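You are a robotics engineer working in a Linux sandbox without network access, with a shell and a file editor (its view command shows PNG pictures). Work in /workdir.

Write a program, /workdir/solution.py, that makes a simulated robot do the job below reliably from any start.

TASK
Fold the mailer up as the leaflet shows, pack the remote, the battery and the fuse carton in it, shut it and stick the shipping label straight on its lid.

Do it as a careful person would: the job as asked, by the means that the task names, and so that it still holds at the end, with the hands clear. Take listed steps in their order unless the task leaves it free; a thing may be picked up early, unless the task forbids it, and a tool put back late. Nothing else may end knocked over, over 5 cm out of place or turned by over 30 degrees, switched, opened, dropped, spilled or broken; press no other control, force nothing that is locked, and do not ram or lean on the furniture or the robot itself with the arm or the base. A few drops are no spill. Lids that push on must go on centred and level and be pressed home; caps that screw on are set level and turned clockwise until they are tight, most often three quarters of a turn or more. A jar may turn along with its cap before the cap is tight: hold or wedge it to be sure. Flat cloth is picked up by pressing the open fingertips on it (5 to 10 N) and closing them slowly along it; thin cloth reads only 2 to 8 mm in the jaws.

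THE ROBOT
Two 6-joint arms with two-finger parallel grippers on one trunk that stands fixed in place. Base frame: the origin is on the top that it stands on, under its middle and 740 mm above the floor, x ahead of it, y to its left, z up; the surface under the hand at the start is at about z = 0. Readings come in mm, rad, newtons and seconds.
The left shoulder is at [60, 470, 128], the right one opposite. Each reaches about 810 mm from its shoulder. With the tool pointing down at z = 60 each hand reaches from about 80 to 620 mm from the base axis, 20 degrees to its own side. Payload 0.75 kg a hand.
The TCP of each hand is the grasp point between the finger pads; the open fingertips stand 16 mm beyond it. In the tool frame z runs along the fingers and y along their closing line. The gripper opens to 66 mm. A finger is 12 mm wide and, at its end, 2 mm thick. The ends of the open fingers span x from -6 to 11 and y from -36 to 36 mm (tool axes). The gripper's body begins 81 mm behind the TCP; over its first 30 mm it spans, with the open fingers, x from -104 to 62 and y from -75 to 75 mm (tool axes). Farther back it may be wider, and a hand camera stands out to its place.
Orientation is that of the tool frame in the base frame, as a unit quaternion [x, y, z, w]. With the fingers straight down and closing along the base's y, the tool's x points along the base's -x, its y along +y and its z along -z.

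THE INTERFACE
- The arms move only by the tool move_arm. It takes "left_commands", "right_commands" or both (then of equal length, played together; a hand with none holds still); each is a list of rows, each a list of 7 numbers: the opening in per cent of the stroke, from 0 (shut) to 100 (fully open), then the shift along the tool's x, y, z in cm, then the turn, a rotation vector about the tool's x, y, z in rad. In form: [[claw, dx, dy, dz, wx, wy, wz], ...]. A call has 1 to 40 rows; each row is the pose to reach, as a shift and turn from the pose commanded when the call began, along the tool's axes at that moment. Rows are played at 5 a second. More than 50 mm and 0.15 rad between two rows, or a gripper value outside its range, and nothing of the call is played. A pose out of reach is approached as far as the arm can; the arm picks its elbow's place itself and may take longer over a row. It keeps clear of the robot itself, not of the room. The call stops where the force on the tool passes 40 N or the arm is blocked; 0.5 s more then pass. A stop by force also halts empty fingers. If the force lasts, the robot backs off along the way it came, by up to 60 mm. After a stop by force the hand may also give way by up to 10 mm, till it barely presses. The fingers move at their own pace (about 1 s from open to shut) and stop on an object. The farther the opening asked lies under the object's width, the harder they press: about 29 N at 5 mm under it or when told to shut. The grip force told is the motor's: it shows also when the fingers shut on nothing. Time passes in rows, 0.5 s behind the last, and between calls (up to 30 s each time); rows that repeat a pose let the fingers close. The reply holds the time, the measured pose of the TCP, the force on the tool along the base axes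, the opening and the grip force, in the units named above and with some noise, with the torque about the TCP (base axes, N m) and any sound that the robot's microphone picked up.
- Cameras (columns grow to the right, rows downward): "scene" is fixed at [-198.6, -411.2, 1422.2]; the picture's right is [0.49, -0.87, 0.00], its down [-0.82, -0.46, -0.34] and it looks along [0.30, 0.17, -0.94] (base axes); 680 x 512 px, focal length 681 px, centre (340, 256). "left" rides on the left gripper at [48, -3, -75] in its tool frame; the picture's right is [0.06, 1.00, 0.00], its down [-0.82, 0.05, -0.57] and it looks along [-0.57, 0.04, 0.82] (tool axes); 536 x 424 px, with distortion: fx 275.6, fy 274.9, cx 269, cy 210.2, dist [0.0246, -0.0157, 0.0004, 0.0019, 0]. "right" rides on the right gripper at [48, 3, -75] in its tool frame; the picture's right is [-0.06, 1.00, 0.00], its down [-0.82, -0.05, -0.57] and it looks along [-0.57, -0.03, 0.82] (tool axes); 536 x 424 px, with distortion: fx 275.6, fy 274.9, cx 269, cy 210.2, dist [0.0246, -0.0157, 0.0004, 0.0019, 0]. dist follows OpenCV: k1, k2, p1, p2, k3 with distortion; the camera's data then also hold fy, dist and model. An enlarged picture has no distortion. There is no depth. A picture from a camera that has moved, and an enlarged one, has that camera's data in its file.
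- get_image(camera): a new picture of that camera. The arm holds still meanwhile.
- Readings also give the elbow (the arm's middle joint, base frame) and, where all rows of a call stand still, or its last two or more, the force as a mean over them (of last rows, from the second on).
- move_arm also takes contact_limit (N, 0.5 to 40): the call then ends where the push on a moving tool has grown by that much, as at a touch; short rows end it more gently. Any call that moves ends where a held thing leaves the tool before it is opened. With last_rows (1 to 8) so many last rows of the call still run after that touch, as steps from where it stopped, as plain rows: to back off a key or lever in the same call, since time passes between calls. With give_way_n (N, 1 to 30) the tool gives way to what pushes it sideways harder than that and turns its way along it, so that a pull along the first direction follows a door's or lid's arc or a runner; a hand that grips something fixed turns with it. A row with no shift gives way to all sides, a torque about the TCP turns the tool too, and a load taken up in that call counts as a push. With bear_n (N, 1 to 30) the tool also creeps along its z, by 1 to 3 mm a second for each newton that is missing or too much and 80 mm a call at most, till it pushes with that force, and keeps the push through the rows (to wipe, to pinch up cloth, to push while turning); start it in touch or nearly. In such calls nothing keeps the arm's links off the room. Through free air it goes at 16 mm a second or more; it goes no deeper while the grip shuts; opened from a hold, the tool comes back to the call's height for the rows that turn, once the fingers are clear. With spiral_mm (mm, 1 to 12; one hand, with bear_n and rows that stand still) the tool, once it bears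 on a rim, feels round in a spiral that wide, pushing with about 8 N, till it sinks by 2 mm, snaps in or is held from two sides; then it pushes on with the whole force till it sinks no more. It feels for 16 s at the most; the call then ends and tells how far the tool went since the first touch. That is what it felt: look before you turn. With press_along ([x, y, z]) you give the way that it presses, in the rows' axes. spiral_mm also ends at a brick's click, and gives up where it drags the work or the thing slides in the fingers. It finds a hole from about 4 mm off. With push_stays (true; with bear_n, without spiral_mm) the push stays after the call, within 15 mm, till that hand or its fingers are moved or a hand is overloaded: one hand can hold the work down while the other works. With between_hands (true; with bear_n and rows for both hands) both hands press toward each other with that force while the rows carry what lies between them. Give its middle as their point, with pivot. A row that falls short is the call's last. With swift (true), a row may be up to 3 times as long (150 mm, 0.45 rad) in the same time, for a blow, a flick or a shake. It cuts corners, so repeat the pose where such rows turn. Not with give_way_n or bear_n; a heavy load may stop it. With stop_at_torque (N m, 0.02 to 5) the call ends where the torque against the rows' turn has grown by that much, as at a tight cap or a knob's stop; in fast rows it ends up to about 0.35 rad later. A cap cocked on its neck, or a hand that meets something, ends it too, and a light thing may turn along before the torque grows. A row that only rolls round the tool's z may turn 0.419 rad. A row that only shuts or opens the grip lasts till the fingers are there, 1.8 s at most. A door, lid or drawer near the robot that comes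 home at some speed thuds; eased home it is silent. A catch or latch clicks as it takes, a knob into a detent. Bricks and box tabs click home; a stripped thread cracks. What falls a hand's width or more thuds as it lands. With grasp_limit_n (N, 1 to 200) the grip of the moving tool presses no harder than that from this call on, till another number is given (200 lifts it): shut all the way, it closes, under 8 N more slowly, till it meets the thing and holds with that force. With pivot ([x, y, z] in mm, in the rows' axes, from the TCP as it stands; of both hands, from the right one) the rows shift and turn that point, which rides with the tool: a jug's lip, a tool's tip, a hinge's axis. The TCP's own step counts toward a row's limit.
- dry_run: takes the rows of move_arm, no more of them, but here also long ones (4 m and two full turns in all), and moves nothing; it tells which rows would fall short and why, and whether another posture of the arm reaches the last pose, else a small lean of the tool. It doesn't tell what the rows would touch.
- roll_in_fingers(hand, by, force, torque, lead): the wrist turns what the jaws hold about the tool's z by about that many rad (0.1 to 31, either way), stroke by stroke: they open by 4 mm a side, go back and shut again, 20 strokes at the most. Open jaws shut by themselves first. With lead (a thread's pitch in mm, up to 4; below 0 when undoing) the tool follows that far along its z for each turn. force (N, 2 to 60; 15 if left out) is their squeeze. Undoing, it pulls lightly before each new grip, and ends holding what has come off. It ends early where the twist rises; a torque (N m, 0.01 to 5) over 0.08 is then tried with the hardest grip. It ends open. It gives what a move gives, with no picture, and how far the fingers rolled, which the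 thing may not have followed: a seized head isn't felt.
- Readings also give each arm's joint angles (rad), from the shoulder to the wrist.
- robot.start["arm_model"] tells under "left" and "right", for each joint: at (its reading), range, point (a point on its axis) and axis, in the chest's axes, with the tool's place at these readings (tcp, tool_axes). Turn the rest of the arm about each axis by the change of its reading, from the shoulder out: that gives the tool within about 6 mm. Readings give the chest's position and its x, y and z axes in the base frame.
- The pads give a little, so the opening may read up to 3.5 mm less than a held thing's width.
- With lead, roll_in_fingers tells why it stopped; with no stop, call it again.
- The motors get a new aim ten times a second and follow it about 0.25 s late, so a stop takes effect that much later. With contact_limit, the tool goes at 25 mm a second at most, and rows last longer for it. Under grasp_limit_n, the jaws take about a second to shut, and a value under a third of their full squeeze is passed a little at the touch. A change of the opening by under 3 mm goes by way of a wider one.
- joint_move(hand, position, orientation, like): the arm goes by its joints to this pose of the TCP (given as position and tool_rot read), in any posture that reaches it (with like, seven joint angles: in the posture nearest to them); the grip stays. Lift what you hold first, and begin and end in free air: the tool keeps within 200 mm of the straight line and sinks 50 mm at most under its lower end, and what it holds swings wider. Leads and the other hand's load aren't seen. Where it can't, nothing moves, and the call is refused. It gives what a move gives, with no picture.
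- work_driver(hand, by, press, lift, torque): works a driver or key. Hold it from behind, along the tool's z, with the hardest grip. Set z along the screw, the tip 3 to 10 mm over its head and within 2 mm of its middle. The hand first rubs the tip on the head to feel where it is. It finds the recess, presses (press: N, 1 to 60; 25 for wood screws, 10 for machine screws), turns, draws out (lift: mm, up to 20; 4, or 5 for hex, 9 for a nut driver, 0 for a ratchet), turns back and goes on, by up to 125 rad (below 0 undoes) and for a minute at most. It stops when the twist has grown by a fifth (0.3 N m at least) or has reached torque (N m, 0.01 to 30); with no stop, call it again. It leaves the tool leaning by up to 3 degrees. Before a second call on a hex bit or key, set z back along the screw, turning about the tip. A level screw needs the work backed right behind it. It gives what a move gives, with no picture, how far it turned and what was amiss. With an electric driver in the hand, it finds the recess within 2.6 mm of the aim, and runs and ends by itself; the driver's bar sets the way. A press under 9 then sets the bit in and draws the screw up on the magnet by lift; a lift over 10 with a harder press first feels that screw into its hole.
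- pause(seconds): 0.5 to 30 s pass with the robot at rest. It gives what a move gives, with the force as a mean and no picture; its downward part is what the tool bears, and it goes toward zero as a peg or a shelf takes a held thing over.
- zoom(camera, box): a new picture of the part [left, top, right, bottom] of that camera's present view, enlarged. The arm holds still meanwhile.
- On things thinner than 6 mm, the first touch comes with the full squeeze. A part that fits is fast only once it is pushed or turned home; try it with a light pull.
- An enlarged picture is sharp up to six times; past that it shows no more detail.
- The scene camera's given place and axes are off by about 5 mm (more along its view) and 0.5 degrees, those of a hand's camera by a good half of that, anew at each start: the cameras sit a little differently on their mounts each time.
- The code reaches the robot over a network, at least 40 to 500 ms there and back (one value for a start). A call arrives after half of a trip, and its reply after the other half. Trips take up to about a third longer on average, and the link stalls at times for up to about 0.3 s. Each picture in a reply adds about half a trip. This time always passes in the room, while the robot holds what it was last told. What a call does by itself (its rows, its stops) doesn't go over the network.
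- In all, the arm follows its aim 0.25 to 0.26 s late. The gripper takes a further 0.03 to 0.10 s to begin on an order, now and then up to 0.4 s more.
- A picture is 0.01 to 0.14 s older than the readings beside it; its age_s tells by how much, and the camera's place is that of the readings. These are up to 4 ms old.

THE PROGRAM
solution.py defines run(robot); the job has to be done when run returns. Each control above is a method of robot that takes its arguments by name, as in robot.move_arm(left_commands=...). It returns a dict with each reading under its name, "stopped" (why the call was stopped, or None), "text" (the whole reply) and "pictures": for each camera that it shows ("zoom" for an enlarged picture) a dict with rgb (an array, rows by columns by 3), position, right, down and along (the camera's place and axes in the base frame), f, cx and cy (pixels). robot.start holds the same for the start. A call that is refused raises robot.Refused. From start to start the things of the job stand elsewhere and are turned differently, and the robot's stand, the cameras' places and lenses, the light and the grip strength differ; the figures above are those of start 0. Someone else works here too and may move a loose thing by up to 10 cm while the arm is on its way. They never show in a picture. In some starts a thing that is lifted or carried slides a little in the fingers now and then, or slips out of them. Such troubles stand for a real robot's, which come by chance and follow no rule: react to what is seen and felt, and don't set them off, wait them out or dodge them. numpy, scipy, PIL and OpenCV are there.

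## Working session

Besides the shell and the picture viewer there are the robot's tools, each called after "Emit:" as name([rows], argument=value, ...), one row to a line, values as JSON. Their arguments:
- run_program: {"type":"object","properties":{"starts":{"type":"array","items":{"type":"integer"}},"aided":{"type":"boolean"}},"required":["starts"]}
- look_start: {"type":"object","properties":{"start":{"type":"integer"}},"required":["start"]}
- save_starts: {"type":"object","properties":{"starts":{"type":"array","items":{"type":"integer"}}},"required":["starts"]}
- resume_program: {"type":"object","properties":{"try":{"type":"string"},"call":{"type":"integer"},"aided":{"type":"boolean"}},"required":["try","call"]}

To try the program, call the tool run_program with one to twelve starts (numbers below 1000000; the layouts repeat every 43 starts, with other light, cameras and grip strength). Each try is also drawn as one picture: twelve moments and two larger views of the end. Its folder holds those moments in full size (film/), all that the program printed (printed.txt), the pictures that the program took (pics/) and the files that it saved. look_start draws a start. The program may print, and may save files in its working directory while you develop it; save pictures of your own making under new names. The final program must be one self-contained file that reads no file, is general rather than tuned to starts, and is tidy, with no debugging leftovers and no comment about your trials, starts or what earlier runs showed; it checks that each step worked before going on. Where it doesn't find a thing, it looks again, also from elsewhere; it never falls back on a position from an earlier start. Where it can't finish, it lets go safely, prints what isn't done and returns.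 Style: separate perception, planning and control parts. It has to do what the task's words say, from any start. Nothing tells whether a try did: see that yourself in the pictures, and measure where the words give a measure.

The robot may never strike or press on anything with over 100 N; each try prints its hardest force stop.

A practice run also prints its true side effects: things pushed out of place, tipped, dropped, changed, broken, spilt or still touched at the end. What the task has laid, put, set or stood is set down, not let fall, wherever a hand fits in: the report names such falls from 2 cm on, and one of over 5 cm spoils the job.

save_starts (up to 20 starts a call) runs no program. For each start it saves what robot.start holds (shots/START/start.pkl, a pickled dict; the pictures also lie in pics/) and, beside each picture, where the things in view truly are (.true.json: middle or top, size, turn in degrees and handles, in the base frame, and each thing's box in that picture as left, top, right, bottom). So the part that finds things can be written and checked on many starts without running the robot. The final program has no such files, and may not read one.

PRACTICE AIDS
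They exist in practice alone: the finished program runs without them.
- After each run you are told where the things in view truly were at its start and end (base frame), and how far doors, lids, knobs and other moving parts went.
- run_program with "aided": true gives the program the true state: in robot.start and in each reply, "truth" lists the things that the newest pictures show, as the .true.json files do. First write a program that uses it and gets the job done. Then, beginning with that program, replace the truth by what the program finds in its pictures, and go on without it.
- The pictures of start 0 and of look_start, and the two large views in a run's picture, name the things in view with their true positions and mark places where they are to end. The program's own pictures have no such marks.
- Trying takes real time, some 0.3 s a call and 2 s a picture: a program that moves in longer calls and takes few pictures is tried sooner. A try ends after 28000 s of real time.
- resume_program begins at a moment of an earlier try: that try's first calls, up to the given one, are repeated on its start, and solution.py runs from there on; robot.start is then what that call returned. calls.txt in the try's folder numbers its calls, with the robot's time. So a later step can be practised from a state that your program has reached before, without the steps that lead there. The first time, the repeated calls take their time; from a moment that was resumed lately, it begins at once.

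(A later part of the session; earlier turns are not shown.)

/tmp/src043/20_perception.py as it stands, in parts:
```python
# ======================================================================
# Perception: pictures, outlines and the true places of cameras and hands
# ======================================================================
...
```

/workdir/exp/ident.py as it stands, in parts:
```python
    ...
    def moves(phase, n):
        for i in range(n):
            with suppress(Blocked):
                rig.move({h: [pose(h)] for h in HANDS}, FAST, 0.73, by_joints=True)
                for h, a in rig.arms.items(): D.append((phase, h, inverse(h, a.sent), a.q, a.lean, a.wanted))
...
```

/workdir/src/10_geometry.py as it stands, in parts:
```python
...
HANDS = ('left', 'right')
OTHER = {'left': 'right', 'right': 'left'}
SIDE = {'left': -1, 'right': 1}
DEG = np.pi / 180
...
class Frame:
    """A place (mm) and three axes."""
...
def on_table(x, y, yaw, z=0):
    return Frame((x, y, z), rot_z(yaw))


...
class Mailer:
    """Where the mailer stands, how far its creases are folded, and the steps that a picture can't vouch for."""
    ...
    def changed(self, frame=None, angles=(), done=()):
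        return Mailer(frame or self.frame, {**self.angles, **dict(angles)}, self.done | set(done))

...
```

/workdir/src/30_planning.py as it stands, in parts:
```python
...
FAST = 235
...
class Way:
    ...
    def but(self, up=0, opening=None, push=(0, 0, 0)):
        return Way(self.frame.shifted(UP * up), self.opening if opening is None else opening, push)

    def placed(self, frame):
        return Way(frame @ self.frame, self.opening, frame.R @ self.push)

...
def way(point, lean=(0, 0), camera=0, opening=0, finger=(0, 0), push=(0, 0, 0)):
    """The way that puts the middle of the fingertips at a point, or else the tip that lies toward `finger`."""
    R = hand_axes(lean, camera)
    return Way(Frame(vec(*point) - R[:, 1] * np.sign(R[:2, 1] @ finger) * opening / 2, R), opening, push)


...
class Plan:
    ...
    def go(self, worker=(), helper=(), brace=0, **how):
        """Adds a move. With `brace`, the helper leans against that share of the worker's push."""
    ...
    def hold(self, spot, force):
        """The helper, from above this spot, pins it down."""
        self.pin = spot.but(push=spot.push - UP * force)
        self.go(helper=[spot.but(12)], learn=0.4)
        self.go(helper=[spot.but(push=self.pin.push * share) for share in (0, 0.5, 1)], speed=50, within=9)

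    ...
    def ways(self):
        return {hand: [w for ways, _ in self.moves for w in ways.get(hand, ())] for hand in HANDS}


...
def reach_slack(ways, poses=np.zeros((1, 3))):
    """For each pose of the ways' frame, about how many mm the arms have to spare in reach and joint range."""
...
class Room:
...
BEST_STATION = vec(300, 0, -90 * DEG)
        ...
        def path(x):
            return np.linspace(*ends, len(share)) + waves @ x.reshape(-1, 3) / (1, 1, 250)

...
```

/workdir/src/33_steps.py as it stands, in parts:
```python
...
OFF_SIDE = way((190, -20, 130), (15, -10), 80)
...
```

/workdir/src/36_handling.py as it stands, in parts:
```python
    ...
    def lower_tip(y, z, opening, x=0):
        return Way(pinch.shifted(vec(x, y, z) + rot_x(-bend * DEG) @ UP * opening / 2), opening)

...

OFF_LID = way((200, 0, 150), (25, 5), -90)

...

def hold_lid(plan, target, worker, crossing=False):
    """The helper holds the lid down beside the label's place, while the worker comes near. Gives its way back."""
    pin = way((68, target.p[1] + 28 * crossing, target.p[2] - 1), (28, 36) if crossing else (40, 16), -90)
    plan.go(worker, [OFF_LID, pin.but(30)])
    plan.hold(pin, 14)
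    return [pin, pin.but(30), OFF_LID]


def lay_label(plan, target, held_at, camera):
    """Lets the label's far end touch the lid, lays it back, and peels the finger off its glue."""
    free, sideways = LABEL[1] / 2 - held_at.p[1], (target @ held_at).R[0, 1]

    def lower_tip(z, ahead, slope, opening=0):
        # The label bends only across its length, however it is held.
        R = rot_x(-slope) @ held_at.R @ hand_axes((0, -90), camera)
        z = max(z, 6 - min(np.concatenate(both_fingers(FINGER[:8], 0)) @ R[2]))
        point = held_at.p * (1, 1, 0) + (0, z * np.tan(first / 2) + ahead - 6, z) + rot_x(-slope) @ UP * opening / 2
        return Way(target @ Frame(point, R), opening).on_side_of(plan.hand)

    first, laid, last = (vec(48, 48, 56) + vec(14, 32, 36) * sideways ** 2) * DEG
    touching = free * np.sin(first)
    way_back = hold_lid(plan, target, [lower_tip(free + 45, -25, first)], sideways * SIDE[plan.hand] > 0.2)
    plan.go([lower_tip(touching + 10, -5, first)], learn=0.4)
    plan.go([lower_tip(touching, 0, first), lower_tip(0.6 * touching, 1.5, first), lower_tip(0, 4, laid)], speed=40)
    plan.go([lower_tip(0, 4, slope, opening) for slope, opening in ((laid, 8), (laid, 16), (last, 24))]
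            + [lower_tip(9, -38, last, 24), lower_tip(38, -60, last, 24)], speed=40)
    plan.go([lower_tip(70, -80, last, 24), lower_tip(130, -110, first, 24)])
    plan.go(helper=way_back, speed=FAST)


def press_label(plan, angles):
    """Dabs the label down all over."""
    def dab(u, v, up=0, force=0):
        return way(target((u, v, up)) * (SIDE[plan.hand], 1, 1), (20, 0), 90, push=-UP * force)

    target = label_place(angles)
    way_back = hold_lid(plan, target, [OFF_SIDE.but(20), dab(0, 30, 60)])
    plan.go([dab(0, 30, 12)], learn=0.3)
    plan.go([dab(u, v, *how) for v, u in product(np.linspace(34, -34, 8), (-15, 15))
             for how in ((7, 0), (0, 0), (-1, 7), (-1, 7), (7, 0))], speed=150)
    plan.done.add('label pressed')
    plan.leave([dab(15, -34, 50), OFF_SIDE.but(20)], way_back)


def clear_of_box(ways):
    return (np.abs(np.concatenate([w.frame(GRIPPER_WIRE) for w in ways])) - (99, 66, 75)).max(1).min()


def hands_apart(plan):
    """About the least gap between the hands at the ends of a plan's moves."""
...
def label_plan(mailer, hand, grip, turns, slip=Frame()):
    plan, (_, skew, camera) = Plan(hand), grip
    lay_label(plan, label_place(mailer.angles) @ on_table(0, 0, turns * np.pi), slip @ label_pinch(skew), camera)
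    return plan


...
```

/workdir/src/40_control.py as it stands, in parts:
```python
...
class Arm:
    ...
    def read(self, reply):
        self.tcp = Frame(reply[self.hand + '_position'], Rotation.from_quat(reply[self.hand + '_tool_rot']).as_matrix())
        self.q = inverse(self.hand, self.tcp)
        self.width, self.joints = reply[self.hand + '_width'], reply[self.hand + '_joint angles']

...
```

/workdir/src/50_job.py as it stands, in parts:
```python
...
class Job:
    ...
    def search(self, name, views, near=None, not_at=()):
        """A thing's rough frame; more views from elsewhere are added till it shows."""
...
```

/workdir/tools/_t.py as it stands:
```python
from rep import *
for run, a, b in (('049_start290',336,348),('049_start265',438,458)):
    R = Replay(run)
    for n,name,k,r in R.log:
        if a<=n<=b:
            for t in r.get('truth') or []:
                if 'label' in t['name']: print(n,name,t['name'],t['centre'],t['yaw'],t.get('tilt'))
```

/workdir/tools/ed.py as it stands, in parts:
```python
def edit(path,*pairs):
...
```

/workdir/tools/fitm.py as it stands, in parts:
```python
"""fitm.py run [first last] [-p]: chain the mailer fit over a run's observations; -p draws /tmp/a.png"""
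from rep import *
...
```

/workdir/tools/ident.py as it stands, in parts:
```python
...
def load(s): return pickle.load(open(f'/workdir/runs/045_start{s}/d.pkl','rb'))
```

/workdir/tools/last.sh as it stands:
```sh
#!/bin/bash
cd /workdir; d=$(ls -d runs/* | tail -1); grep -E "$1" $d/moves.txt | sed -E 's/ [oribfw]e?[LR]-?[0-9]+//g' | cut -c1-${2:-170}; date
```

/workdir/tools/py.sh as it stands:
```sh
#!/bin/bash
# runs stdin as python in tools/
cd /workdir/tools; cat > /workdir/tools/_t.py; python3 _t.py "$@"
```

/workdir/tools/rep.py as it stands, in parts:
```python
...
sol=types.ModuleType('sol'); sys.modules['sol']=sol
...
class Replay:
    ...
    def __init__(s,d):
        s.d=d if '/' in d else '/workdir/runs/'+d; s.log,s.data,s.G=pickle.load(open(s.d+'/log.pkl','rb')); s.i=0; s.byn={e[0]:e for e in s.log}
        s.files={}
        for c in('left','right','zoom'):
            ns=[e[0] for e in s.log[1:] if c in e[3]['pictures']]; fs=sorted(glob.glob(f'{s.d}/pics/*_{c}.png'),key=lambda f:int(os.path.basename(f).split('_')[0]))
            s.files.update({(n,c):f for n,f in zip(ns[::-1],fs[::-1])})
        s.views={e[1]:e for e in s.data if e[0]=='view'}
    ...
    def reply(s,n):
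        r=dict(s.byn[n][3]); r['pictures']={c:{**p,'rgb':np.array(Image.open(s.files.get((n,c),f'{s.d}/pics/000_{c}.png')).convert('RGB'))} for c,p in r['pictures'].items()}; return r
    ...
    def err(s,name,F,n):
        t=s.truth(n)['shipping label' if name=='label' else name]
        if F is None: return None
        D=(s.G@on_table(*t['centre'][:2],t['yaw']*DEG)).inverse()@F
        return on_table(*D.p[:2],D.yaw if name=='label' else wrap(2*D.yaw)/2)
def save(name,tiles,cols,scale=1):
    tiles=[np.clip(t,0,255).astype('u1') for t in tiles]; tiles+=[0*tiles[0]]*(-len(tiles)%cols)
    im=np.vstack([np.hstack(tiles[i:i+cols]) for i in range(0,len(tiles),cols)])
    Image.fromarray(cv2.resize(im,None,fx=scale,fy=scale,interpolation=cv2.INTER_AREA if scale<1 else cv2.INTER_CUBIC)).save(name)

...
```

```bash
cd /workdir && sed -n '/^class Slab/,$p' src/20_perception.py | head -150; tools/py.sh <<'E'
from rep import *
R = Replay('049_start290')
print(R.byn[339][3]['text'][:900])
z=R.reply(348)['pictures']['zoom']['rgb']; print(z.shape)
a=R.reply(334)['pictures']['right']['rgb']
z=cv2.resize(z,(int(z.shape[1]*424/z.shape[0]),424),interpolation=cv2.INTER_AREA)
Image.fromarray(np.hstack([z,a])).save('/tmp/a.png')
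E
ls runs/049_start290/film; grep -n '' runs/049_start290/calls.txt | sed -n 336,345p | cut -c1-200
```

```text
class Slab:
    """A flat thing's outline and thickness, and what in a view is above zero on it and below zero around it."""

    def __init__(self, outline, thickness, contrast, step):
        self.points, self.directions = along_edges(outline, step)
        self.thickness, self.contrast = thickness, contrast

    def edges(self, view, frame, reach, camera=None):
        """Points of the silhouette, where an edge shows near each, and that edge's normal."""
        points, directions, up = frame(self.points), self.directions @ frame.R.T, frame.R[:, 2]
        outward = np.cross(directions, up)
        points += np.outer((((camera or view.frame).p - points) * outward).sum(1) < 0, up * self.thickness)
        at, normal = edge_normals(view, points, directions, outward, camera)
        offsets = np.arange(-reach - 3, reach + 3.1, 0.5)
        level = view.sample(self.contrast(view), at[:, None] + offsets[None, :, None] * normal[:, None])
        drop = np.where((level[:, :-12] > 3) & (level[:, 12:] < -3), level[:, 5:-7] - level[:, 7:-5], 0)
        strength, offset = peaks(np.nan_to_num(drop), offsets[6:-6])
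        found = strength > 2
        return points[found], (at + offset[:, None] * normal)[found], normal[found]

    def fit(self, view, frame, reaches):
        """Moves the frame in its plane till the outline lies on the picture's edges. None if too little of it does."""
        def moved(x):
            return frame @ on_table(x[0], x[1], x[2] / 100)

        def misfit(x):
            return ((view.project(moved(x)(frame.local(points))) - seen) * normal).sum(1)

        for reach in reaches:
            points, seen, normal = self.edges(view, frame, reach)
            if len(points) < 20:
                return None
            fit = least_squares(misfit, np.zeros(3), loss='cauchy', f_scale=reach / 5)
            frame = moved(fit.x)
        return frame if (np.abs(fit.fun) < 2.5).sum() > 0.4 * len(self.points) else None


SLABS = {name: Slab(rectangle(size), size[2], lambda view: 9 - 160 * view.greenness, 2) for name, size in ITEMS.items()}
SLABS['blank'] = Slab(np.c_[BLANK, np.zeros(len(BLANK))], CARD, lambda view: view.redness, 5)
SLABS['label'] = Slab(rectangle(LABEL), 0, lambda view: cv2.morphologyEx(view.rgb[..., 2].copy(), cv2.MORPH_CLOSE, np.ones((5, 5))) - 115, 2)


def find_blank(view):
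    frame, match = search_blank(view)
    return SLABS['blank'].fit(view, frame, (8, 4, 3)) if match > 0.35 else None


def find_thing(view, name, near):
    rough = search_thing([view], name, near)
    return rough and SLABS[name].fit(view, rough, (14, 7, 4))


def find_in_box(views, mailer, name):
    """An item's rough frame in the mailer's frame, if it lies in the open box."""
    for view, panel in product(views, list(PANELS)[1:]):
        view.hide((mailer.frame @ panel_frame(panel, mailer.angles))(PANEL_RIMS[panel]), 1)
    found = search_thing(views, name, mailer.frame.p)
    found = found and mailer.frame.inverse() @ found
    return found if found and (np.abs(found.p[:2]) < (85, 55)).all() else None


def locate_camera(view, mailer, trust=0.02):
    """The camera's true frame, from the flat mailer's outline, and the weights of that frame's errors."""
    def moved(x):
        return Frame(view.frame.p + x[:3], rot(x[3:] / 300) @ view.frame.R)

    def misfit(x):
        return np.r_[((view.project(points, moved(x)) - seen) * normal).sum(1), x * trust]

    x = np.zeros(6)
    for reach in (40, 25, 15, 8, 4, 3):
        points, seen, normal = SLABS['blank'].edges(view, mailer, reach, moved(x))
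        if len(points) < 60:
            return None
        fit = least_squares(misfit, x, loss='cauchy', f_scale=max(reach / 6, 0.6), x_scale=10, max_nfev=12)
        x = fit.x
    if np.median(np.abs(fit.fun)) > 0.6:
        return None
    spread = np.linalg.inv(fit.jac.T @ fit.jac) + np.eye(6) * 0.3 ** 2
    return moved(x), np.linalg.cholesky(np.linalg.inv(spread)).T


def finger_outline(opening):
    """The edges of both fingers that the hand's camera sees against the ground, in the hand's frame."""
    points, directions, outward = [], [], []
    for s in (1, -1):
        for start, ahead, out, steps in (((-5, 0, 0), (1, 0, 0), (0, -1, 1), np.arange(2, 8.1, 0.5)),
                                         ((-5, 0, 0), (-0.36, 0.114, -1), (-1, -1, 0), np.arange(2, 25, 2)),
                                         ((5, 1.5, 0), (0.27, 0.45, -1), (1, 0, 0), np.arange(2, 25, 2))):
            mirror = vec(1, s, 1)
            points += [(vec(*start) + (0, opening / 2, 0) + vec(*ahead) * k) * mirror for k in steps]
            directions += [vec(*ahead) * mirror] * len(steps)
            outward += [vec(*out) * mirror] * len(steps)
    return np.array(points), np.array(directions), np.array(outward)


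def fit_mount(views, mount, opening):
    """The camera's frame in its hand's frame, from where the dark fingers show."""
    brightest = np.log(np.max([view.rgb[..., :2].sum(-1) for view in views], 0) + 30)
    points, directions, outward = finger_outline(opening)
    for reach in (28, 14, 6, 3):
        at, normal = edge_normals(views[0], points, directions, outward, mount)
        offsets = np.arange(-reach - 1, reach + 1.1, 0.5)
        level = views[0].sample(brightest if reach > 6 else np.exp(brightest), at[:, None] + offsets[None, :, None] * normal[:, None])
        _, offset = peaks(np.nan_to_num(level[:, 4:] - level[:, :-4]), offsets[2:-2])

        def misfit(x):
            return ((views[0].project(points, mount.shifted(x)) - at) * normal).sum(1) - offset

        mount = mount.shifted(least_squares(misfit, np.zeros(3), loss='soft_l1', f_scale=reach / 6).x)
    return mount


class ArmModel:
    """Where a hand truly is for the angles that its motors read."""
    SPREAD = vec(15, 15, 15, 50, 40, 50, 6, 6, 6, 5, 5, 3, 5, 5, 5, 5)

    def __init__(self, hand, errors=np.zeros(16)):
        self.hand, self.errors = hand, errors
        tilt = rot(vec(*errors[9:11], 0) / 1000)
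        self.stand = Frame(errors[6:9] + SHOULDER[hand] - tilt @ SHOULDER[hand], tilt)
        self.camera_turn = Frame(R=rot(errors[13:16] / 1000))

    def offsets(self, q):
        out = UPPER_ARM * np.sin(q[1] + CRANK) + FOREARM * np.sin(q[1] + q[2])
        sag = vec(0, self.errors[11] * (out - 400) / 100, 0, 0, self.errors[12] * np.sin(q[1] + q[2] + q[4]), 0)
        return (self.errors[:6] + sag) / 1000

    def frame(self, q):
        return self.stand @ forward(self.hand, q + self.offsets(q)) @ Frame(TIP)

    def angles(self, frame):
        q = inverse(self.hand, self.stand.inverse() @ frame @ Frame(-TIP), least_bend=0.22)
        return q - self.offsets(q - self.offsets(q))


def fit_arms(rounds, mounts):
    """Both arms' errors, and the mailer's shift in the last round, that explain where the cameras were found to be."""
    def unpack(x):
        shifts = [on_table(dx, dy, turn / 1000) for dx, dy, turn in x[32:].reshape(-1, 3)]
        return {'left': ArmModel('left', x[:16]), 'right': ArmModel('right', x[16:32])}, shifts

    def misfit(x):
        models, shifts = unpack(x)
        rows = [x / np.r_[ArmModel.SPREAD, ArmModel.SPREAD, [25] * 3 * len(rounds)]]
        for sightings, shift in zip(rounds, shifts):
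            for hand, q, found, weights in sightings:
                expected, found = models[hand].frame(q) @ models[hand].camera_turn @ mounts[hand], shift @ found
                rows.append(weights @ np.r_[expected.p - found.p, 300 * cv2.Rodrigues(expected.R @ found.R.T)[0].ravel()])
        return np.concatenate(rows)
time_s: 822.9
left_position: [294.6, 326.9, 268.3]
left_tool_rot: [0.658, 0.75, -0.059, 0.039]
left_force: [-1.2, 0.2, -1.1]
left_moment: [-0.09, -0.13, 0.0]
left_width: 65.7
left_gripper_force: 0.1
left_joint angles: [0.45, -0.304, 0.0, 1.761, 0.134, 1.642, -0.979]
left_elbow: [32.1, 485.3, 433.3]
right_position: [261.8, -384.0, 99.7]
right_tool_rot: [-0.629, 0.765, -0.109, 0.087]
right_force: [-3.2, -0.3, -0.2]
right_moment: [-0.09, 0.17, -0.06]
right_width: 0.0
right_gripper_force: 25.5
right_joint angles: [0.581, -0.511, 0.0, 2.519, -0.243, 0.949, -0.67]
right_elbow: [-15.7, -523.6, 420.3]
left joints allow a turn about the tool's z of: [1.92, -4.014]
right joints allow a turn about the tool's z of: [3.665, -2.269]
chest position: [0.2, 0.0, 128.1]
chest axes: [[1.0, 0.0, 0.0], [0.0, 1.0, 0.0], [0.0, 0.0, 1.0]]
stopped in row 10 (right hand): the held thing left the tool; the command
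(512, 680, 3)
00_0s.png
01_43s.png
02_66s.png
03_111s.png
04_162s.png
05_214s.png
06_298s.png
07_371s.png
08_521s.png
09_729s.png
10_811s.png
11_921s.png
336:336 817.2 s move_arm
337:337 818.8 s move_arm
338:338 820.1 s move_arm
339:339 822.9 s move_arm
340:340 823.9 s joint_move
341:341 824.9 s joint_move
342:342 826.1 s move_arm
343:343 829.1 s move_arm
344:344 830.7 s move_arm
345:345 834.7 s move_arm
```

View /tmp/a.png

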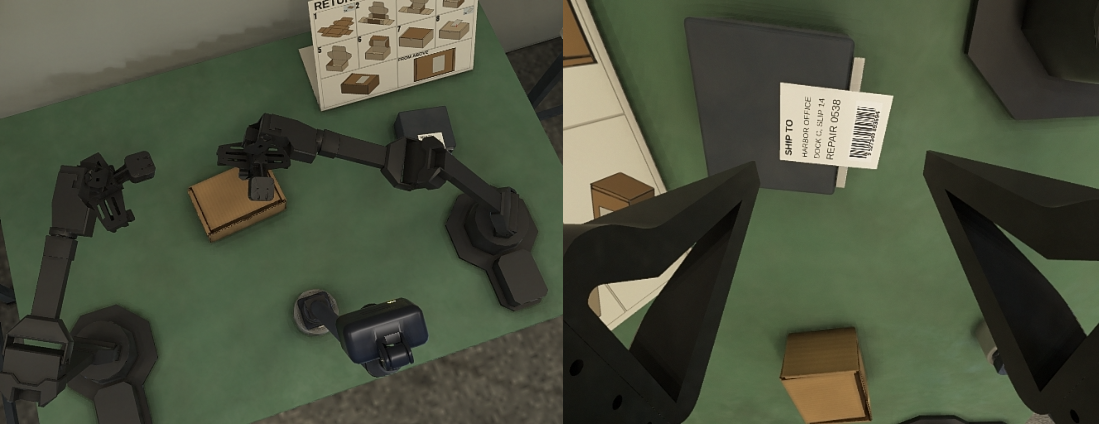

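```bash
cd /workdir && tools/py.sh <<'E'
from rep import *
import re
for d in sorted(glob.glob('/workdir/runs/04[0239]_*')):
    if not os.path.exists(d+'/log.pkl'): continue
    L=open(d+'/moves.txt').read().split('\n')
    g=[l for l in L if l.startswith('  label (')]
    if not g: continue
    log=pickle.load(open(d+'/log.pkl','rb'))[0]; byn={e[0]:e for e in log}
    def lab(n):
        t=[t for t in byn[n][3].get('truth') or [] if t['name']=='shipping label']
        return f"{t[0]['centre'][2]:.0f}/{t[0]['tilt']}" if t else '-'
    o=d[-12:].replace('_start',' ')+' '+re.sub(r"[ ()']|ight|eft",'',g[0][8:])
    for key,idx in (('peel:',(2,3)),('lay_label:',(0,1,2))):
        ls=[l for l in L if l.startswith('#') and (key in l or key=='peel:' and 'stick:' in l and '040' in d)]
        o+=' |'
        for i in idx:
            if i<len(ls):
                m=re.search(r'#(\d+).*?\[(.*?)\] e\[(.*?)\] F\[(.*?)\]',ls[i]); o+=f" z{m[2].split()[2]} e{m[3].split()[2]} {lab(int(m[1]))};"
    print(o)
E
```

```text
040 172 -1,r,35,-65,0,1 | z185 e-0.5 75/0; z126 e0. 75/0; |
040 174 14,r,60,0,0,0 | |
040 177 -4,l,52,-45,0,0 | z83 e1.8 86/0; z158 e0.7 139/57; |
040 183 8,r,55,-25,0,0 | z84 e0.7 85/0; z158 e-1.3 137/54; |
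040 185 14,r,60,0,0,0 | |
040 188 5,r,52,-45,0,1 | z182 e-0.6 75/0; z80 e-1.8 75/0; |
040 189 6,r,50,65,180,0 | z82 e-1.1 86/1; z157 e-1.8 139/54; |
040 190 14,r,60,0,0,0 | z80 e1. 86/18; z156 e0.4 138/63; |
040 205 -1,r,50,65,180,0 | |
040 212 14,r,60,0,0,0 | z83 e1.6 86/0; z160 e2.9 141/58; |
042 172 4,r,50,-65,0,1 | z83 e-0.3 94/46; z158 e-1.1 138/52; | z140 e-0.8 115/63; z86 e4.1 84/2; z107 e-2.6 72/2;
042 174 8,r,52,45,180,0 | z84 e1.6 86/0; z156 e-2. 137/54; | z134 e2.3 114/59; z86 e4.9 87/6; z111 e-0.8 72/3;
042 185 14,r,60,0,180,0 | |
042 189 6,r,50,65,180,0 | z84 e1.1 85/0; z158 e-0.5 137/53; | z141 e2.4 118/63; z88 e3.9 88/4; z108 e-1.4 96/36;
042 198 6,r,52,-45,0,1 | z83 e0.9 86/0; z159 e0.5 139/54; | z137 e3.5 117/59; z83 e2.5 84/3; z110 e-2.4 72/2;
042 205 -10,r,50,-65,0,1 | z86 e2.9 86/0; z159 e-0.3 137/54; | z135 e-2.7 111/63; z85 e1.5 84/2; z108 e-2.1 71/2;
042 209 14,l,60,0,0,0 | z87 e7.4 98/58; z156 e0.6 131/62; | z117 e-15.1 101/41; z82 e3.6 81/2; z107 e-8.8 72/2;
042 216 14,r,60,0,180,0 | z84 e4.4 98/58; z153 e-1.9 131/63; | z130 e-0.1 110/52; z80 e2.2 81/4; z112 e-3.8 72/3;
042 235 14,r,60,0,180,0 | z163 e-4.2 75/0; z67 e-0.9 75/0; | z127 e-1.6 126/62; z79 e0.8 88/62; z110 e-6.3 71/4;
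042 236 14,r,60,0,0,0 | z82 e2.6 87/0; z154 e-1.5 135/63; | z127 e0.3 109/52; z80 e1.7 83/2; z111 e-4.6 73/1;
042 244 14,r,60,0,0,0 | z80 e0.2 87/1; z156 e0.4 139/63; | z125 e1.2 110/52; z79 e1.1 84/2; z113 e-2.8 72/4;
043 185 14,r,60,0,180,0 | z75 e0.9 75/0; z81 e1.4 87/0; | z127 e2.6 112/52; z79 e1.3 84/5; z111 e-4.9 72/2;
043 264 14,r,60,0,180,0 | z74 e0.1 75/0; z85 e6.1 91/36; | z134 e5. 114/51; z83 e5.3 84/2; z116 e-0.3 72/4;
043 265 14,r,60,0,180,0 | z81 e-1.2 75/0; z80 e-2.9 86/0; |
043 266 9,r,55,-25,0,0 | z79 e0.9 75/0; z83 e1.5 97/54; | z130 e-0.8 111/55; z82 e2.4 83/2; z113 e-2.1 72/2;
043 267 14,r,60,0,0,0 | z74 e-0.5 75/0; z84 e4.3 98/58; | z125 e-3. 105/52; z80 e1.5 81/4; z108 e-7.7 72/2;
043 273 4,r,50,-65,0,1 | z83 e0.4 75/0; z84 e0.7 95/47; | z140 e-0.2 117/63; z86 e2. 85/2; z107 e-3. 72/2;
043 277 9,r,75,0,180,0 | |
043 280 6,r,52,-45,0,1 | |
043 281 11,r,55,-25,0,0 | z77 e-1.2 75/0; z80 e-1.5 88/6; | z128 e2.2 114/55; z81 e1.2 85/11; z116 e1.8 72/1;
043 282 11,r,55,-25,0,0 | z79 e0.4 75/0; z82 e1.3 86/1; | z132 e2.7 113/55; z81 e2.1 83/2; z113 e-1.4 72/2;
043 283 14,r,60,0,0,0 | z73 e-0.9 75/0; z82 e3. 87/0; | z132 e3.6 115/52; z81 e2.9 84/6; z115 e-1. 72/2;
049 249 14,r,60,0,0,0 | z75 e0.4 75/0; z80 e0.7 87/0; | z125 e1.2 110/52; z80 e1.1 84/3; z111 e-5. 72/4;
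049 265 14,r,60,0,180,0 | z83 e0.7 75/0; z81 e-2.5 86/0; | z131 e-2.4 114/63; z87 e1.6 91/19; z110 e0.1 98/38;
049 285 6,r,52,-45,0,1 | z82 e-0.6 75/0; z83 e-0.3 86/1; | z139 e1.4 118/63; z83 e-1.5 85/4; z107 e-2.5 72/2;
049 286 14,r,60,0,0,0 | z74 e-0.8 75/0; z82 e2.7 87/2; | z127 e2.1 111/52; z79 e1.3 84/1; z113 e-3. 72/4;
049 288 14,r,60,0,180,0 | z73 e-1.1 75/0; z81 e2.1 89/9; | z126 e3.8 113/52; z80 e1.8 86/8; z114 e-1.5 72/4;
049 289 14,r,60,0,180,0 | z78 e-0.5 75/0; z85 e3.8 86/0; | z135 e1.1 113/55; z82 e2.6 82/2; z113 e-1.2 72/2;
049 290 11,r,55,-25,0,0 | z77 e0.9 75/0; z81 e1.3 75/0; | z123 e-4. 75/0; z84 e6.1 75/0; z115 e-0.8 75/0;
049 293 14,r,60,0,180,0 | z74 e-0.3 75/0; z84 e4.6 87/0; | z130 e4.4 113/52; z81 e2.8 83/1; z113 e-2.5 72/4;
049 294 14,r,60,0,0,0 | z73 e-0.9 75/0; z84 e5.1 96/50; | z135 e3.1 112/52; z84 e5.6 82/4; z114 e-1.5 72/4;
049 296 11,r,55,-25,0,0 | z78 e-0.4 75/0; z85 e3.3 86/1; | z133 e1.9 112/55; z83 e2.8 83/1; z116 e1.4 72/2;
049 299 6,r,52,-45,0,1 | z77 e-1.2 75/0; z83 e1.5 86/0; | z122 e-5.8 105/53; z82 e2.1 85/2; z110 e-4.8 73/4;
049 300 8,r,70,-25,0,0 | z80 e-0.4 75/0; z84 e1.3 86/0; | z139 e2.9 117/59; z84 e2.6 83/1; z110 e-2.7 72/2;
```

```bash
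cd /workdir && grep -n 'FEEDER_LIP\|^LABEL\|^FINGER\|^GRIPPER\|^TIP' -A1 src/10_geometry.py | cut -c1-200; tools/py.sh <<'E'
from rep import *
for run, ns in (('049_start290',(338,339)),('049_start265',(440,441,450,451,452)),('043_start273',range(330,420))):
    R = Replay(run); last=None
    for n in ns:
        if n in R.byn:
          for t in R.byn[n][3].get('truth') or []:
            if t['name']=='shipping label' and t['centre']!=last: last=t['centre']; print(run[-3:],n,{k:v for k,v in t.items() if k not in('name','box','boxes')})
E
ls runs/049_start290/ runs/049_start290/pics | tail -12
```

```text
99:TIP = vec(3, 0, 16)
100-STROKE = 66.0
--
136:FINGER = np.concatenate([corners((-5, 5), (0, 1.5), [0]), corners((-25, 20), (6, 27), [-55]),
137-                         corners((-31, 25), (8, 27), [-69]), corners((-21, 15), (10, 27), [-90])])
138:GRIPPER = [corners((-21, 15), (-75, 75), (-114, -90)), corners((-33, 33), (-33, 33), (-235, -114)),
139-           corners((15, 59), (-23, 23), (-130, -85)),
--
141:FINGER_WIRE, GRIPPER_WIRE = wire(FINGER, 25), np.concatenate([wire(part, 40) for part in GRIPPER])
142-
--
150:LABEL, FEEDER = vec(58, 80, 0), vec(120, 118, 75)
151:FEEDER_LIP = -16.5  # along the label's y; beyond it the label hangs free
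152-HALF_TURN = on_table(0, 0, np.pi)
--
160:    return label(rectangle(FEEDER) + (0, FEEDER_LIP + FEEDER[1] / 2, 0))
161-
290 338 {'centre': [281.0, -390.0, 75.0], 'size': [58.0, 80.0, 0.0], 'yaw': -99.0, 'tilt': 0, 'foot_top_z': [75.0, 76.0]}
290 339 {'centre': [273.0, -390.0, 75.0], 'size': [58.0, 80.0, 0.0], 'yaw': -100.0, 'tilt': 0, 'foot_top_z': [74.0, 76.0]}
265 440 {'centre': [124.0, -273.0, 86.0], 'size': [58.0, 80.0, 0.0], 'yaw': -122.0, 'tilt': 0, 'foot_top_z': [75.0, 96.0]}
265 441 {'centre': [144.0, -284.0, 142.0], 'size': [58.0, 80.0, 0.0], 'yaw': -125.0, 'tilt': 53, 'foot_top_z': [110.0, 175.0]}
265 450 {'centre': [282.0, 52.0, 114.0], 'size': [58.0, 80.0, 0.0], 'yaw': -93.0, 'tilt': 63, 'foot_top_z': [78.0, 150.0]}
265 451 {'centre': [280.0, 51.0, 91.0], 'size': [58.0, 80.0, 0.0], 'yaw': -90.0, 'tilt': 19, 'foot_top_z': [73.0, 109.0]}
265 452 {'centre': [239.0, 52.0, 98.0], 'size': [58.0, 80.0, 0.0], 'yaw': -83.0, 'tilt': 38, 'foot_top_z': [72.0, 124.0]}
273 330 {'centre': [267.0, -413.0, 95.0], 'size': [58.0, 80.0, 0.0], 'yaw': -84.0, 'tilt': 47, 'foot_top_z': [75.0, 115.0]}
273 331 {'centre': [297.0, -409.0, 138.0], 'size': [58.0, 80.0, 0.0], 'yaw': -84.0, 'tilt': 53, 'foot_top_z': [106.0, 170.0]}
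273 332 {'centre': [297.0, -411.0, 189.0], 'size': [58.0, 80.0, 0.0], 'yaw': -84.0, 'tilt': 53, 'foot_top_z': [157.0, 221.0]}
273 333 {'centre': [271.0, 25.0, 156.0], 'size': [58.0, 80.0, 0.0], 'yaw': 19.0, 'tilt': 74, 'foot_top_z': [117.0, 195.0]}
273 335 {'centre': [266.0, 29.0, 174.0], 'size': [58.0, 80.0, 0.0], 'yaw': 124.0, 'tilt': 110, 'foot_top_z': [133.0, 216.0]}
273 336 {'centre': [280.0, 21.0, 188.0], 'size': [58.0, 80.0, 0.0], 'yaw': 90.0, 'tilt': 62, 'foot_top_z': [152.0, 223.0]}
273 337 {'centre': [279.0, 20.0, 161.0], 'size': [58.0, 80.0, 0.0], 'yaw': 90.0, 'tilt': 62, 'foot_top_z': [125.0, 196.0]}
273 340 {'centre': [285.0, 21.0, 117.0], 'size': [58.0, 80.0, 0.0], 'yaw': 90.0, 'tilt': 63, 'foot_top_z': [81.0, 152.0]}
273 341 {'centre': [289.0, 22.0, 85.0], 'size': [58.0, 80.0, 0.0], 'yaw': 91.0, 'tilt': 2, 'foot_top_z': [71.0, 100.0]}
273 342 {'centre': [298.0, 22.0, 72.0], 'size': [58.0, 80.0, 0.0], 'yaw': 91.0, 'tilt': 2, 'foot_top_z': [71.0, 74.0]}
273 354 {'centre': [299.0, 22.0, 72.0], 'size': [58.0, 80.0, 0.0], 'yaw': 91.0, 'tilt': 2, 'foot_top_z': [71.0, 74.0]}
410_left.json
410_left.png
411_right.json
411_right.png
414_left.json
414_left.png
415_zoom.json
415_zoom.png
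426_left.json
426_left.png
427_right.json
427_right.png
```

```bash
cd /workdir && f(){ awk -v a=$2 -v b=$3 '/^#/{n=substr($1,2)+0} n>=a&&n<=b' runs/$1/moves.txt | sed 's/|.*//' | cut -c1-170; echo; }; f 049_start288 262 285; f 049_start299 332 340;  f 049_start265 223 229; f 049_start265 71 79; f 049_start286 35 42; f 049_start299 59 66
```

```text
#264 672s slide l[-411 123 41] e[-0.8 0.4 0.1] F[0 6 -1] w66 
#265 674s slide l[-411 122 5] e[-0. -0.8 -1.2] F[-1 0 3] w66 
#266 676s slide l[-411 122 4] e[-0. -1.1 -1.9] F[0 -1 3] w48 
#267 678s slide l[-410 124 38] e[1.1 1.6 0.4] F[0 0 -5] w48 
#268 680s put_in:2224 l[-410 117 111] e[1.6 1.9 0.6] F[0 0 -5] w48 
   >> 269 ['heard: thud', 'stopped in row 10 (left hand): the held thing left the tool; the commanded pose is now the measured one']
#272 686s put_in:2225 l[-202 -70 125] e[-1.8 0.3 -0.3] F[4 2 2] w43 
#273 691s go_home:2035 l[-228 16 250] e[1.8 1.4 0.5] F[-3 -4 -4] w66 r[228 15 250] e[-1.9 0.5 0.1] F[2 -5 -4] w66 
  #275 691s (329,44,-82.5) d(-0,-0,0.1) 
  in box remote None
#276 698s look_closely:2116 l[-406 94 217] e[-0.4 -0.5 -2.8] F[1 0 2] w66 
#277 700s look_closely:2117 l[-407 95 169] e[-1.3 0.5 -1.4] F[0 -1 3] w66 
  #278 saw remote NONE
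#279 703s withdraw:2122 l[-407 96 221] e[-1.4 0.7 0.8] F[0 2 -3] w66 
#280 708s go_home:2035 l[-229 17 252] e[0.6 1.8 1.6] F[0 2 -2] w66 r[228 16 252] e[-1.7 0.5 1.5] F[2 -4 -2] w66 
#282 712s look_closely:2117 l[-264 -22 170] e[0.4 0.5 0.1] F[4 4 2] w66 
  #283 saw remote err(-0,-0,-0.2)
#284 715s look_closely:2117 l[-267 -10 89] e[-1.3 0.4 -1.3] F[0 0 3] w66 
  #285 saw remote err(0,0,-0.6)

#332 713s slide l[-407 12 41] e[-0.9 -2.5 -0.4] F[0 1 4] w55 
#333 714s slide l[-406 14 4] e[0.1 -1.2 -1.7] F[1 1 2] w55 
#334 716s slide l[-406 14 4] e[-0.1 -1.1 -1.9] F[1 -1 8] w40 
   >> 335 ['stopped in row 4 (left hand): the held thing left the tool; the commanded pose is now the measured one']
#338 720s slide l[-404 16 41] e[1.8 1.1 3.1] F[-1 -1 -4] w35 
#339 722s look_closely:2117 l[-435 8 171] e[-0.4 0.8 0.5] F[1 0 -3] w66 
  #340 saw battery err(-0,1,-0.9)

#223 494s pull_upright:1269 l[-97 16 30] e[-0. -0.1 -0.9] F[-1 2 7] w2 
#224 497s roll_side:1334 r[78 -1 34] e[-1. 1.6 -0.7] F[7 -3 2] w40 
   >> 225 ['stopped in row 3 (right hand): the held thing left the tool; the commanded pose is now the measured one']
#228 502s roll_side:1335 r[91 -2 27] e[-3.3 -0. 0.4] F[-8 4 3] w15 
#229 502s latch_side:1310 r[91 -2 27] e[-4.1 -0.2 -0. ] F[-8 3 3] w15 

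#71 115s raise_front:1154 l[47 38 6] e[2. -4.6 3.9] F[0 -4 23] w0 
#72 117s raise_front:1156 r[46 -103 19] e[1.3 0.1 2.8] F[-1 -1 2] w66 
   >> 73 ['stopped in row 4 (left hand): the force on the tool passed its limit at 40 N (the readings are from after the stop); the commanded pose is now the mea']
#73 119s raise_front:1157 r[43 -94 6] e[0. 0. 0.] F[-3 1 3] w66 l[47 42 6] e[0. 0. 0.] F[2 4 3] w0 
#76 124s let_go:1963 l[48 42 167] e[0.9 0.2 -2.8] F[1 0 -3] w0 r[43 -93 172] e[0.2 0.2 2.4] F[10 -3 -3] w66 
#77 128s go_home:2035 l[-230 15 251] e[0. -0.1 1.1] F[2 5 2] w65 r[228 16 249] e[-2.2 0.9 -0.6] F[-5 5 3] w66 
  #79 128s (307,107,-89.9) d(-1,5,-0.9) F-0
@79 raise_front
  by right slack 19

#35 67s slide l[-163 -76 131] e[1. -1.1 0.7] F[1 5 1] w0 r[164 77 126] e[-0.5 1.9 -4.3] F[1 0 2] w0 
#36 68s slide l[-164 -76 15] e[0.1 -1.3 -1.3] F[0 2 2] w0 r[164 76 17] e[-0.2 1.5 1.1] F[-1 0 3] w0 
   >> 37 ['stopped in row 10 (left hand): the force on the tool passed its limit at 40 N (the readings are from after the stop); the commanded pose is now the me']
#37 71s slide l[-158 -67 0] e[0. 0. 0.] F[1 2 0] w0 r[154 62 -1] e[0. 0. 0.] F[-3 -2 0] w0 
#40 74s perform:1936 l[-164 -76 16] e[0.4 -0.7 -0.3] F[2 5 -2] w0 r[165 74 15] e[0.8 -1.1 -0.7] F[-4 -2 -3] w0 
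#41 76s perform:1936 l[-164 -74 131] e[0.1 0.6 1.5] F[0 1 -4] w0 r[163 74 132] e[-1.3 -1.4 1.7] F[0 -1 -4] w0 
#42 82s perform:1936 l[-230 16 249] e[0.4 1.2 -1. ] F[1 -6 -5] w66 r[231 12 252] e[1.4 -3. 1.9] F[-1 0 -2] w66 

#59 95s slide l[-164 -75 128] e[-0.5 -0.3 -2.2] F[0 0 3] w0 r[166 75 129] e[1.6 0.1 -1. ] F[0 0 2] w0 
#60 97s slide l[-163 -76 16] e[0.9 -0.7 0.1] F[1 0 4] w0 r[164 76 17] e[-0.3 0.6 1.1] F[-1 1 3] w0 
   >> 61 ['stopped in row 9 (left hand): the force on the tool passed its limit at 49 N (the readings are from after the stop); the commanded pose is now the mea']
#61 99s slide l[-163 -75 1] e[0. 0. 0.] F[1 0 0] w0 r[159 67 -1] e[0. 0. 0.] F[-2 -1 5] w0 
#64 102s perform:1936 l[-162 -75 18] e[2.4 -0.2 2.4] F[0 1 -4] w0 r[164 73 15] e[-0.2 -2.1 -0.6] F[0 0 -4] w0 
#65 104s perform:1936 l[-163 -75 132] e[0.6 -0.2 2.4] F[1 0 -4] w0 r[164 76 129] e[0.5 0.9 -0.8] F[0 -1 -5] w0 
#66 110s perform:1936 l[-230 14 253] e[-0.1 -1.2 2.6] F[1 0 -3] w66 r[230 15 251] e[-0.2 0.4 1.2] F[-1 0 -2] w66 
```

```bash
cd /workdir && sed -n '1,/^class Room/p' src/30_planning.py
```

```text
# ======================================================================
# Planning: ways for the hands, and the room that they need
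# ======================================================================
JOINT_LOW, JOINT_HIGH = vec(-3.0, -1.7, -3.0, -2.95, 0.2, -2.95), vec(3.0, 1.2, 2.95, 2.95, 2.15, 2.95)
REACH = 600
AMPLE = 14  # mm to spare beyond which more is no better
FAST = 235
DOWN = np.diag([1., -1, -1])
MIRROR = vec(-1, 1, 1)


class Way:
    """A point on a hand's way: its frame, the opening in mm, and the force in N to push with."""

    def __init__(self, frame, opening, push=(0, 0, 0)):
        self.frame, self.opening, self.push = frame, opening, vec(*push)

    def but(self, up=0, opening=None, push=(0, 0, 0)):
        return Way(self.frame.shifted(UP * up), self.opening if opening is None else opening, push)

    def placed(self, frame):
        return Way(frame @ self.frame, self.opening, frame.R @ self.push)

    def on_side_of(self, hand):
        if hand == 'right':
            return self
        return Way(Frame(self.frame.p * MIRROR, MIRROR[:, None] * self.frame.R * (1, -1, 1)), self.opening, self.push * MIRROR)

    def points(self):
        return self.frame(np.concatenate([GRIPPER_WIRE, *both_fingers(FINGER_WIRE, self.opening)]))


def hand_axes(lean, camera):
    """The axes of a hand that leans toward (x, y) by so many degrees, with its camera on the side of this bearing."""
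    return rot(vec(-lean[1], lean[0], 0) * DEG) @ rot_z(camera * DEG) @ DOWN


def way(point, lean=(0, 0), camera=0, opening=0, finger=(0, 0), push=(0, 0, 0)):
    """The way that puts the middle of the fingertips at a point, or else the tip that lies toward `finger`."""
    R = hand_axes(lean, camera)
    return Way(Frame(vec(*point) - R[:, 1] * np.sign(R[:2, 1] @ finger) * opening / 2, R), opening, push)


HOME = way((230, 15, 250), (10, 0), 0, STROKE)
BESIDE = way((170, -70, 150), (10, -4), 0, 40)


class Plan:
    """A step's moves in the mailer's frame. The worker's and the helper's ways each have +u on their own side."""

    def __init__(self, hand, done=()):
        self.hand, self.moves, self.result, self.done = hand, [], {}, set(done)
        self.worker = self.helper = self.pin = HOME

    def go(self, worker=(), helper=(), brace=0, **how):
        """Adds a move. With `brace`, the helper leans against that share of the worker's push."""
        if brace:
            helper = [self.pin.but(push=self.pin.push + brace * w.push * (1, -1, 0)) for w in worker]
        self.worker, self.helper = [self.worker, *worker][-1], [self.helper, *helper][-1]
        ways = {hand: [w.on_side_of(hand) for w in ways]
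                for hand, ways in ((self.hand, worker), (OTHER[self.hand], helper)) if ways}
        self.moves.append((ways, how))

    def hold(self, spot, force):
        """The helper, from above this spot, pins it down."""
        self.pin = spot.but(push=spot.push - UP * force)
        self.go(helper=[spot.but(12)], learn=0.4)
        self.go(helper=[spot.but(push=self.pin.push * share) for share in (0, 0.5, 1)], speed=50, within=9)

    def leave(self, worker=(), helper=()):
        self.go([*worker, HOME], [*helper, HOME], speed=FAST)

    def expect(self, angles):
        self.result.update(as_seen_by(self.hand, angles))

    def ways(self):
        return {hand: [w for ways, _ in self.moves for w in ways.get(hand, ())] for hand in HANDS}


def pose_of(frame):
    return vec(*frame.p[:2], frame.yaw)


def carried(points, poses):
    """The points as each pose (x, y, yaw) on the table carries them."""
    flat = (points[:, 0] + 1j * points[:, 1]) * np.exp(1j * poses[:, 2:]) + poses[:, :1] + 1j * poses[:, 1:2]
    return np.stack(np.broadcast_arrays(flat.real, flat.imag, points[:, 2]), -1)


def undersides(points, cell=12):
    """Of the points over each small square of the table, the lowest."""
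    points = points[points[:, 2].argsort()]
    return points[np.unique((points[:, :2] // cell) @ (1, 1000), return_index=True)[1]]


def swept(ways):
    return undersides(np.concatenate([w.points() for some in ways.values() for w in some]))


def arm_points(hand, w):
    """Points on a hand and along the middle of its arm."""
    q = inverse(hand, w.frame @ Frame(-TIP))
    elbow = SHOULDER[hand] + rot_z(q[0]) @ rot_y(q[1] + CRANK)[:, 2] * UPPER_ARM
    return np.r_[w.points(), np.linspace(SHOULDER[hand], elbow, 6), np.linspace(elbow, w.frame(-TIP - UP * WRIST_TO_TCP), 8)]


def arms_meet(hand, ways, other_way):
    """Whether an arm on these ways comes too near the other."""
    other = arm_points(OTHER[hand], other_way)
    return any(cdist(arm_points(hand, w), other).min() < 85 for w in ways)


def reach_slack(ways, poses=np.zeros((1, 3))):
    """For each pose of the ways' frame, about how many mm the arms have to spare in reach and joint range."""
    slack = np.full(len(poses), np.inf)
    for hand, some in ways.items():
        frames = [w.frame @ Frame(-TIP) for w in some]
        tcp = Frame(carried(np.array([f.p for f in frames]), poses), rot_z(poses[:, 2:]) @ np.array([f.R for f in frames]))
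        q, wrist = inverse(hand, tcp), tcp.p - tcp.R[..., 2] * WRIST_TO_TCP - SHOULDER[hand]
        q = np.unwrap(q, axis=1)
        slack = np.min([slack, REACH - np.linalg.norm(wrist, axis=-1).max(1),
                        150 * np.minimum(q - JOINT_LOW, JOINT_HIGH - q).min((1, 2))], 0)
    return slack


class Room:
```

```bash
cd /workdir && cp -r src /tmp/src_049 && tools/py.sh <<'E'
from ed import edit
edit('src/36_handling.py',
('''def hold_lid(plan''','''def lay_label(''',''),
('''def lay_label(plan, target, held_at, camera):
    """Lets the label's far end touch the lid, lays it back, and peels the finger off its glue."""''',
'''def lay_label(plan, target, held_at, camera):
    """Lets the label's far end touch the lid and lays it back. The helper pins it, while the finger peels off its glue."""'''),
('''    way_back = hold_lid(plan, target, [lower_tip(free + 45, -25, first)], sideways * SIDE[plan.hand] > 0.2)
''','''    pin = way(target((0, 20, -1)) * (-SIDE[plan.hand], 1, 1) + (14, 0, 0), *PIN[0])
    way_in = [OFF_LID, pin.placed(Frame((60, 0, 32))), pin.but(26)]
    plan.go([lower_tip(free + 45, -25, first)], way_in[:2])
'''),
('''lower_tip(0, 4, laid)], speed=40)
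''','''lower_tip(0, 4, laid)], speed=40)
    plan.go(helper=way_in[2:])
    plan.hold(pin, 14)
'''),
('''    plan.go(helper=way_back, speed=FAST)''','''    plan.go(helper=[pin, *way_in[::-1]], speed=FAST)'''),
('''    """Dabs the label down all over."""''','''    """Dabs the label down all over, while the helper holds the lid beside it."""'''),
('''    way_back = hold_lid(plan, target, [OFF_SIDE.but(20), dab(0, 30, 60)])
''','''    pin = way((68, target.p[1], target.p[2] - 1), (40, 16), -90)
    plan.go([OFF_SIDE.but(20), dab(0, 30, 60)], [OFF_LID, pin.but(30)])
    plan.hold(pin, 14)
'''),
('''OFF_SIDE.but(20)], way_back)''','''OFF_SIDE.but(20)], [pin, pin.but(30), OFF_LID])'''),
('''OFF_LID = way(''','''PIN = [((40, 16), -90)]
OFF_LID = way('''),
)
from rep import *
m=Mailer(on_table(*BEST_STATION)).changed(None,{'back':85,'lid':97,'tuck':82})
poses=np.array([(280,20,-90*DEG),(330,50,-83*DEG),(326,2,-104*DEG),(260,68,-90*DEG)])
pins=[(l,c) for l in ((40,16),(28,36),(10,40),(45,0),(25,-25),(10,-30),(50,20),(20,-15)) for c in (-90,90,0)]
for hand in HANDS:
  for grip in [(60,s,c) for s in (0,25,-25,45,-45,65,-65) for c in (0,180)]:
    for turns in (0,1):
        p=label_plan(m,hand,grip,turns)
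        rs=reach_slack({hand:p.ways()[hand]},poses)
        if rs.max()<0 or clear_of_box(p.ways()[hand])<0: continue
        res=[]
        for pin in pins:
            sol.PIN[0]=pin; p=label_plan(m,hand,grip,turns)
            res.append((round(hands_apart(p)),round(reach_slack({OTHER[hand]:p.ways()[OTHER[hand]]},poses).min()),pin))
        best=sorted([r for r in res if r[1]>5],reverse=True)[:2]
        print(hand[0],grip[1:],turns,rs.round().astype(int),res[0][:2],str(best).replace(' ',''))
E
```

```text
l (0, 180) 0 [73 73 87 99] (36, 61) [(39,74,((50,20),0)),(39,61,((40,16),0))]
l (25, 0) 0 [-20 -21   6 -40] (8, 61) [(15,72,((50,20),-90)),(12,61,((40,16),0))]
l (25, 0) 1 [ -9  -7 -93  33] (28, 74) [(42,47,((25,-25),0)),(40,92,((10,-30),-90))]
l (25, 180) 0 [-14 -14   1  18] (10, 61) [(11,74,((50,20),0)),(10,61,((40,16),-90))]
l (25, 180) 1 [ -4  -2 -89  38] (31, 74) [(42,92,((10,-30),0)),(42,47,((25,-25),0))]
l (-25, 0) 0 [-79 -81  13 -23] (40, 61) [(43,74,((50,20),0)),(43,61,((40,16),0))]
l (-25, 180) 0 [51 52 17 44] (40, 61) [(43,74,((50,20),0)),(43,61,((40,16),0))]
l (45, 0) 1 [ 69  71 -22  92] (34, 74) [(44,92,((10,-30),0)),(44,47,((25,-25),0))]
l (45, 180) 1 [ 75  77 -17  92] (34, 74) [(44,92,((10,-30),0)),(44,47,((25,-25),0))]
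l (-45, 0) 0 [-971 -974   11 -980] (42, 61) [(45,74,((50,20),0)),(45,61,((40,16),0))]
l (-45, 180) 0 [-598 -600   10 -605] (42, 61) [(45,74,((50,20),0)),(45,61,((40,16),0))]
l (65, 180) 1 [81 81 56 90] (36, 74) [(45,47,((25,-25),0)),(44,92,((10,-30),0))]
l (-65, 0) 0 [ 7  6 69  8] (43, 61) [(45,74,((50,20),0)),(45,61,((40,16),0))]
r (0, 0) 0 [64 50 32 21] (36, 62) [(39,72,((50,20),0)),(39,63,((40,16),0))]
r (25, 0) 0 [54 36 71 68] (40, 62) [(43,72,((50,20),0)),(43,63,((40,16),0))]
r (-25, 0) 1 [-10 -88  17 -28] (31, 94) [(42,76,((10,-30),0)),(42,36,((25,-25),0))]
r (-25, 180) 1 [-15 -93  12 -33] (28, 94) [(42,36,((25,-25),0)),(40,76,((10,-30),-90))]
r (-45, 0) 1 [ 69 -12  67  53] (34, 94) [(44,76,((10,-30),0)),(44,36,((25,-25),0))]
r (-45, 180) 1 [ 63 -17  68  47] (34, 94) [(44,76,((10,-30),0)),(44,36,((25,-25),0))]
r (65, 0) 0 [ -50    5 -113  -65] (44, 62) [(46,72,((50,20),0)),(46,63,((40,16),0))]
r (65, 180) 0 [  5  40 -96  -8] (43, 62) [(45,72,((50,20),0)),(45,63,((40,16),0))]
r (-65, 0) 1 [79 63 60 64] (36, 94) [(45,36,((25,-25),0)),(44,76,((10,-30),0))]
r (-65, 180) 1 [78 58 58 63] (36, 94) [(46,36,((25,-25),0)),(45,76,((10,-30),0))]
```

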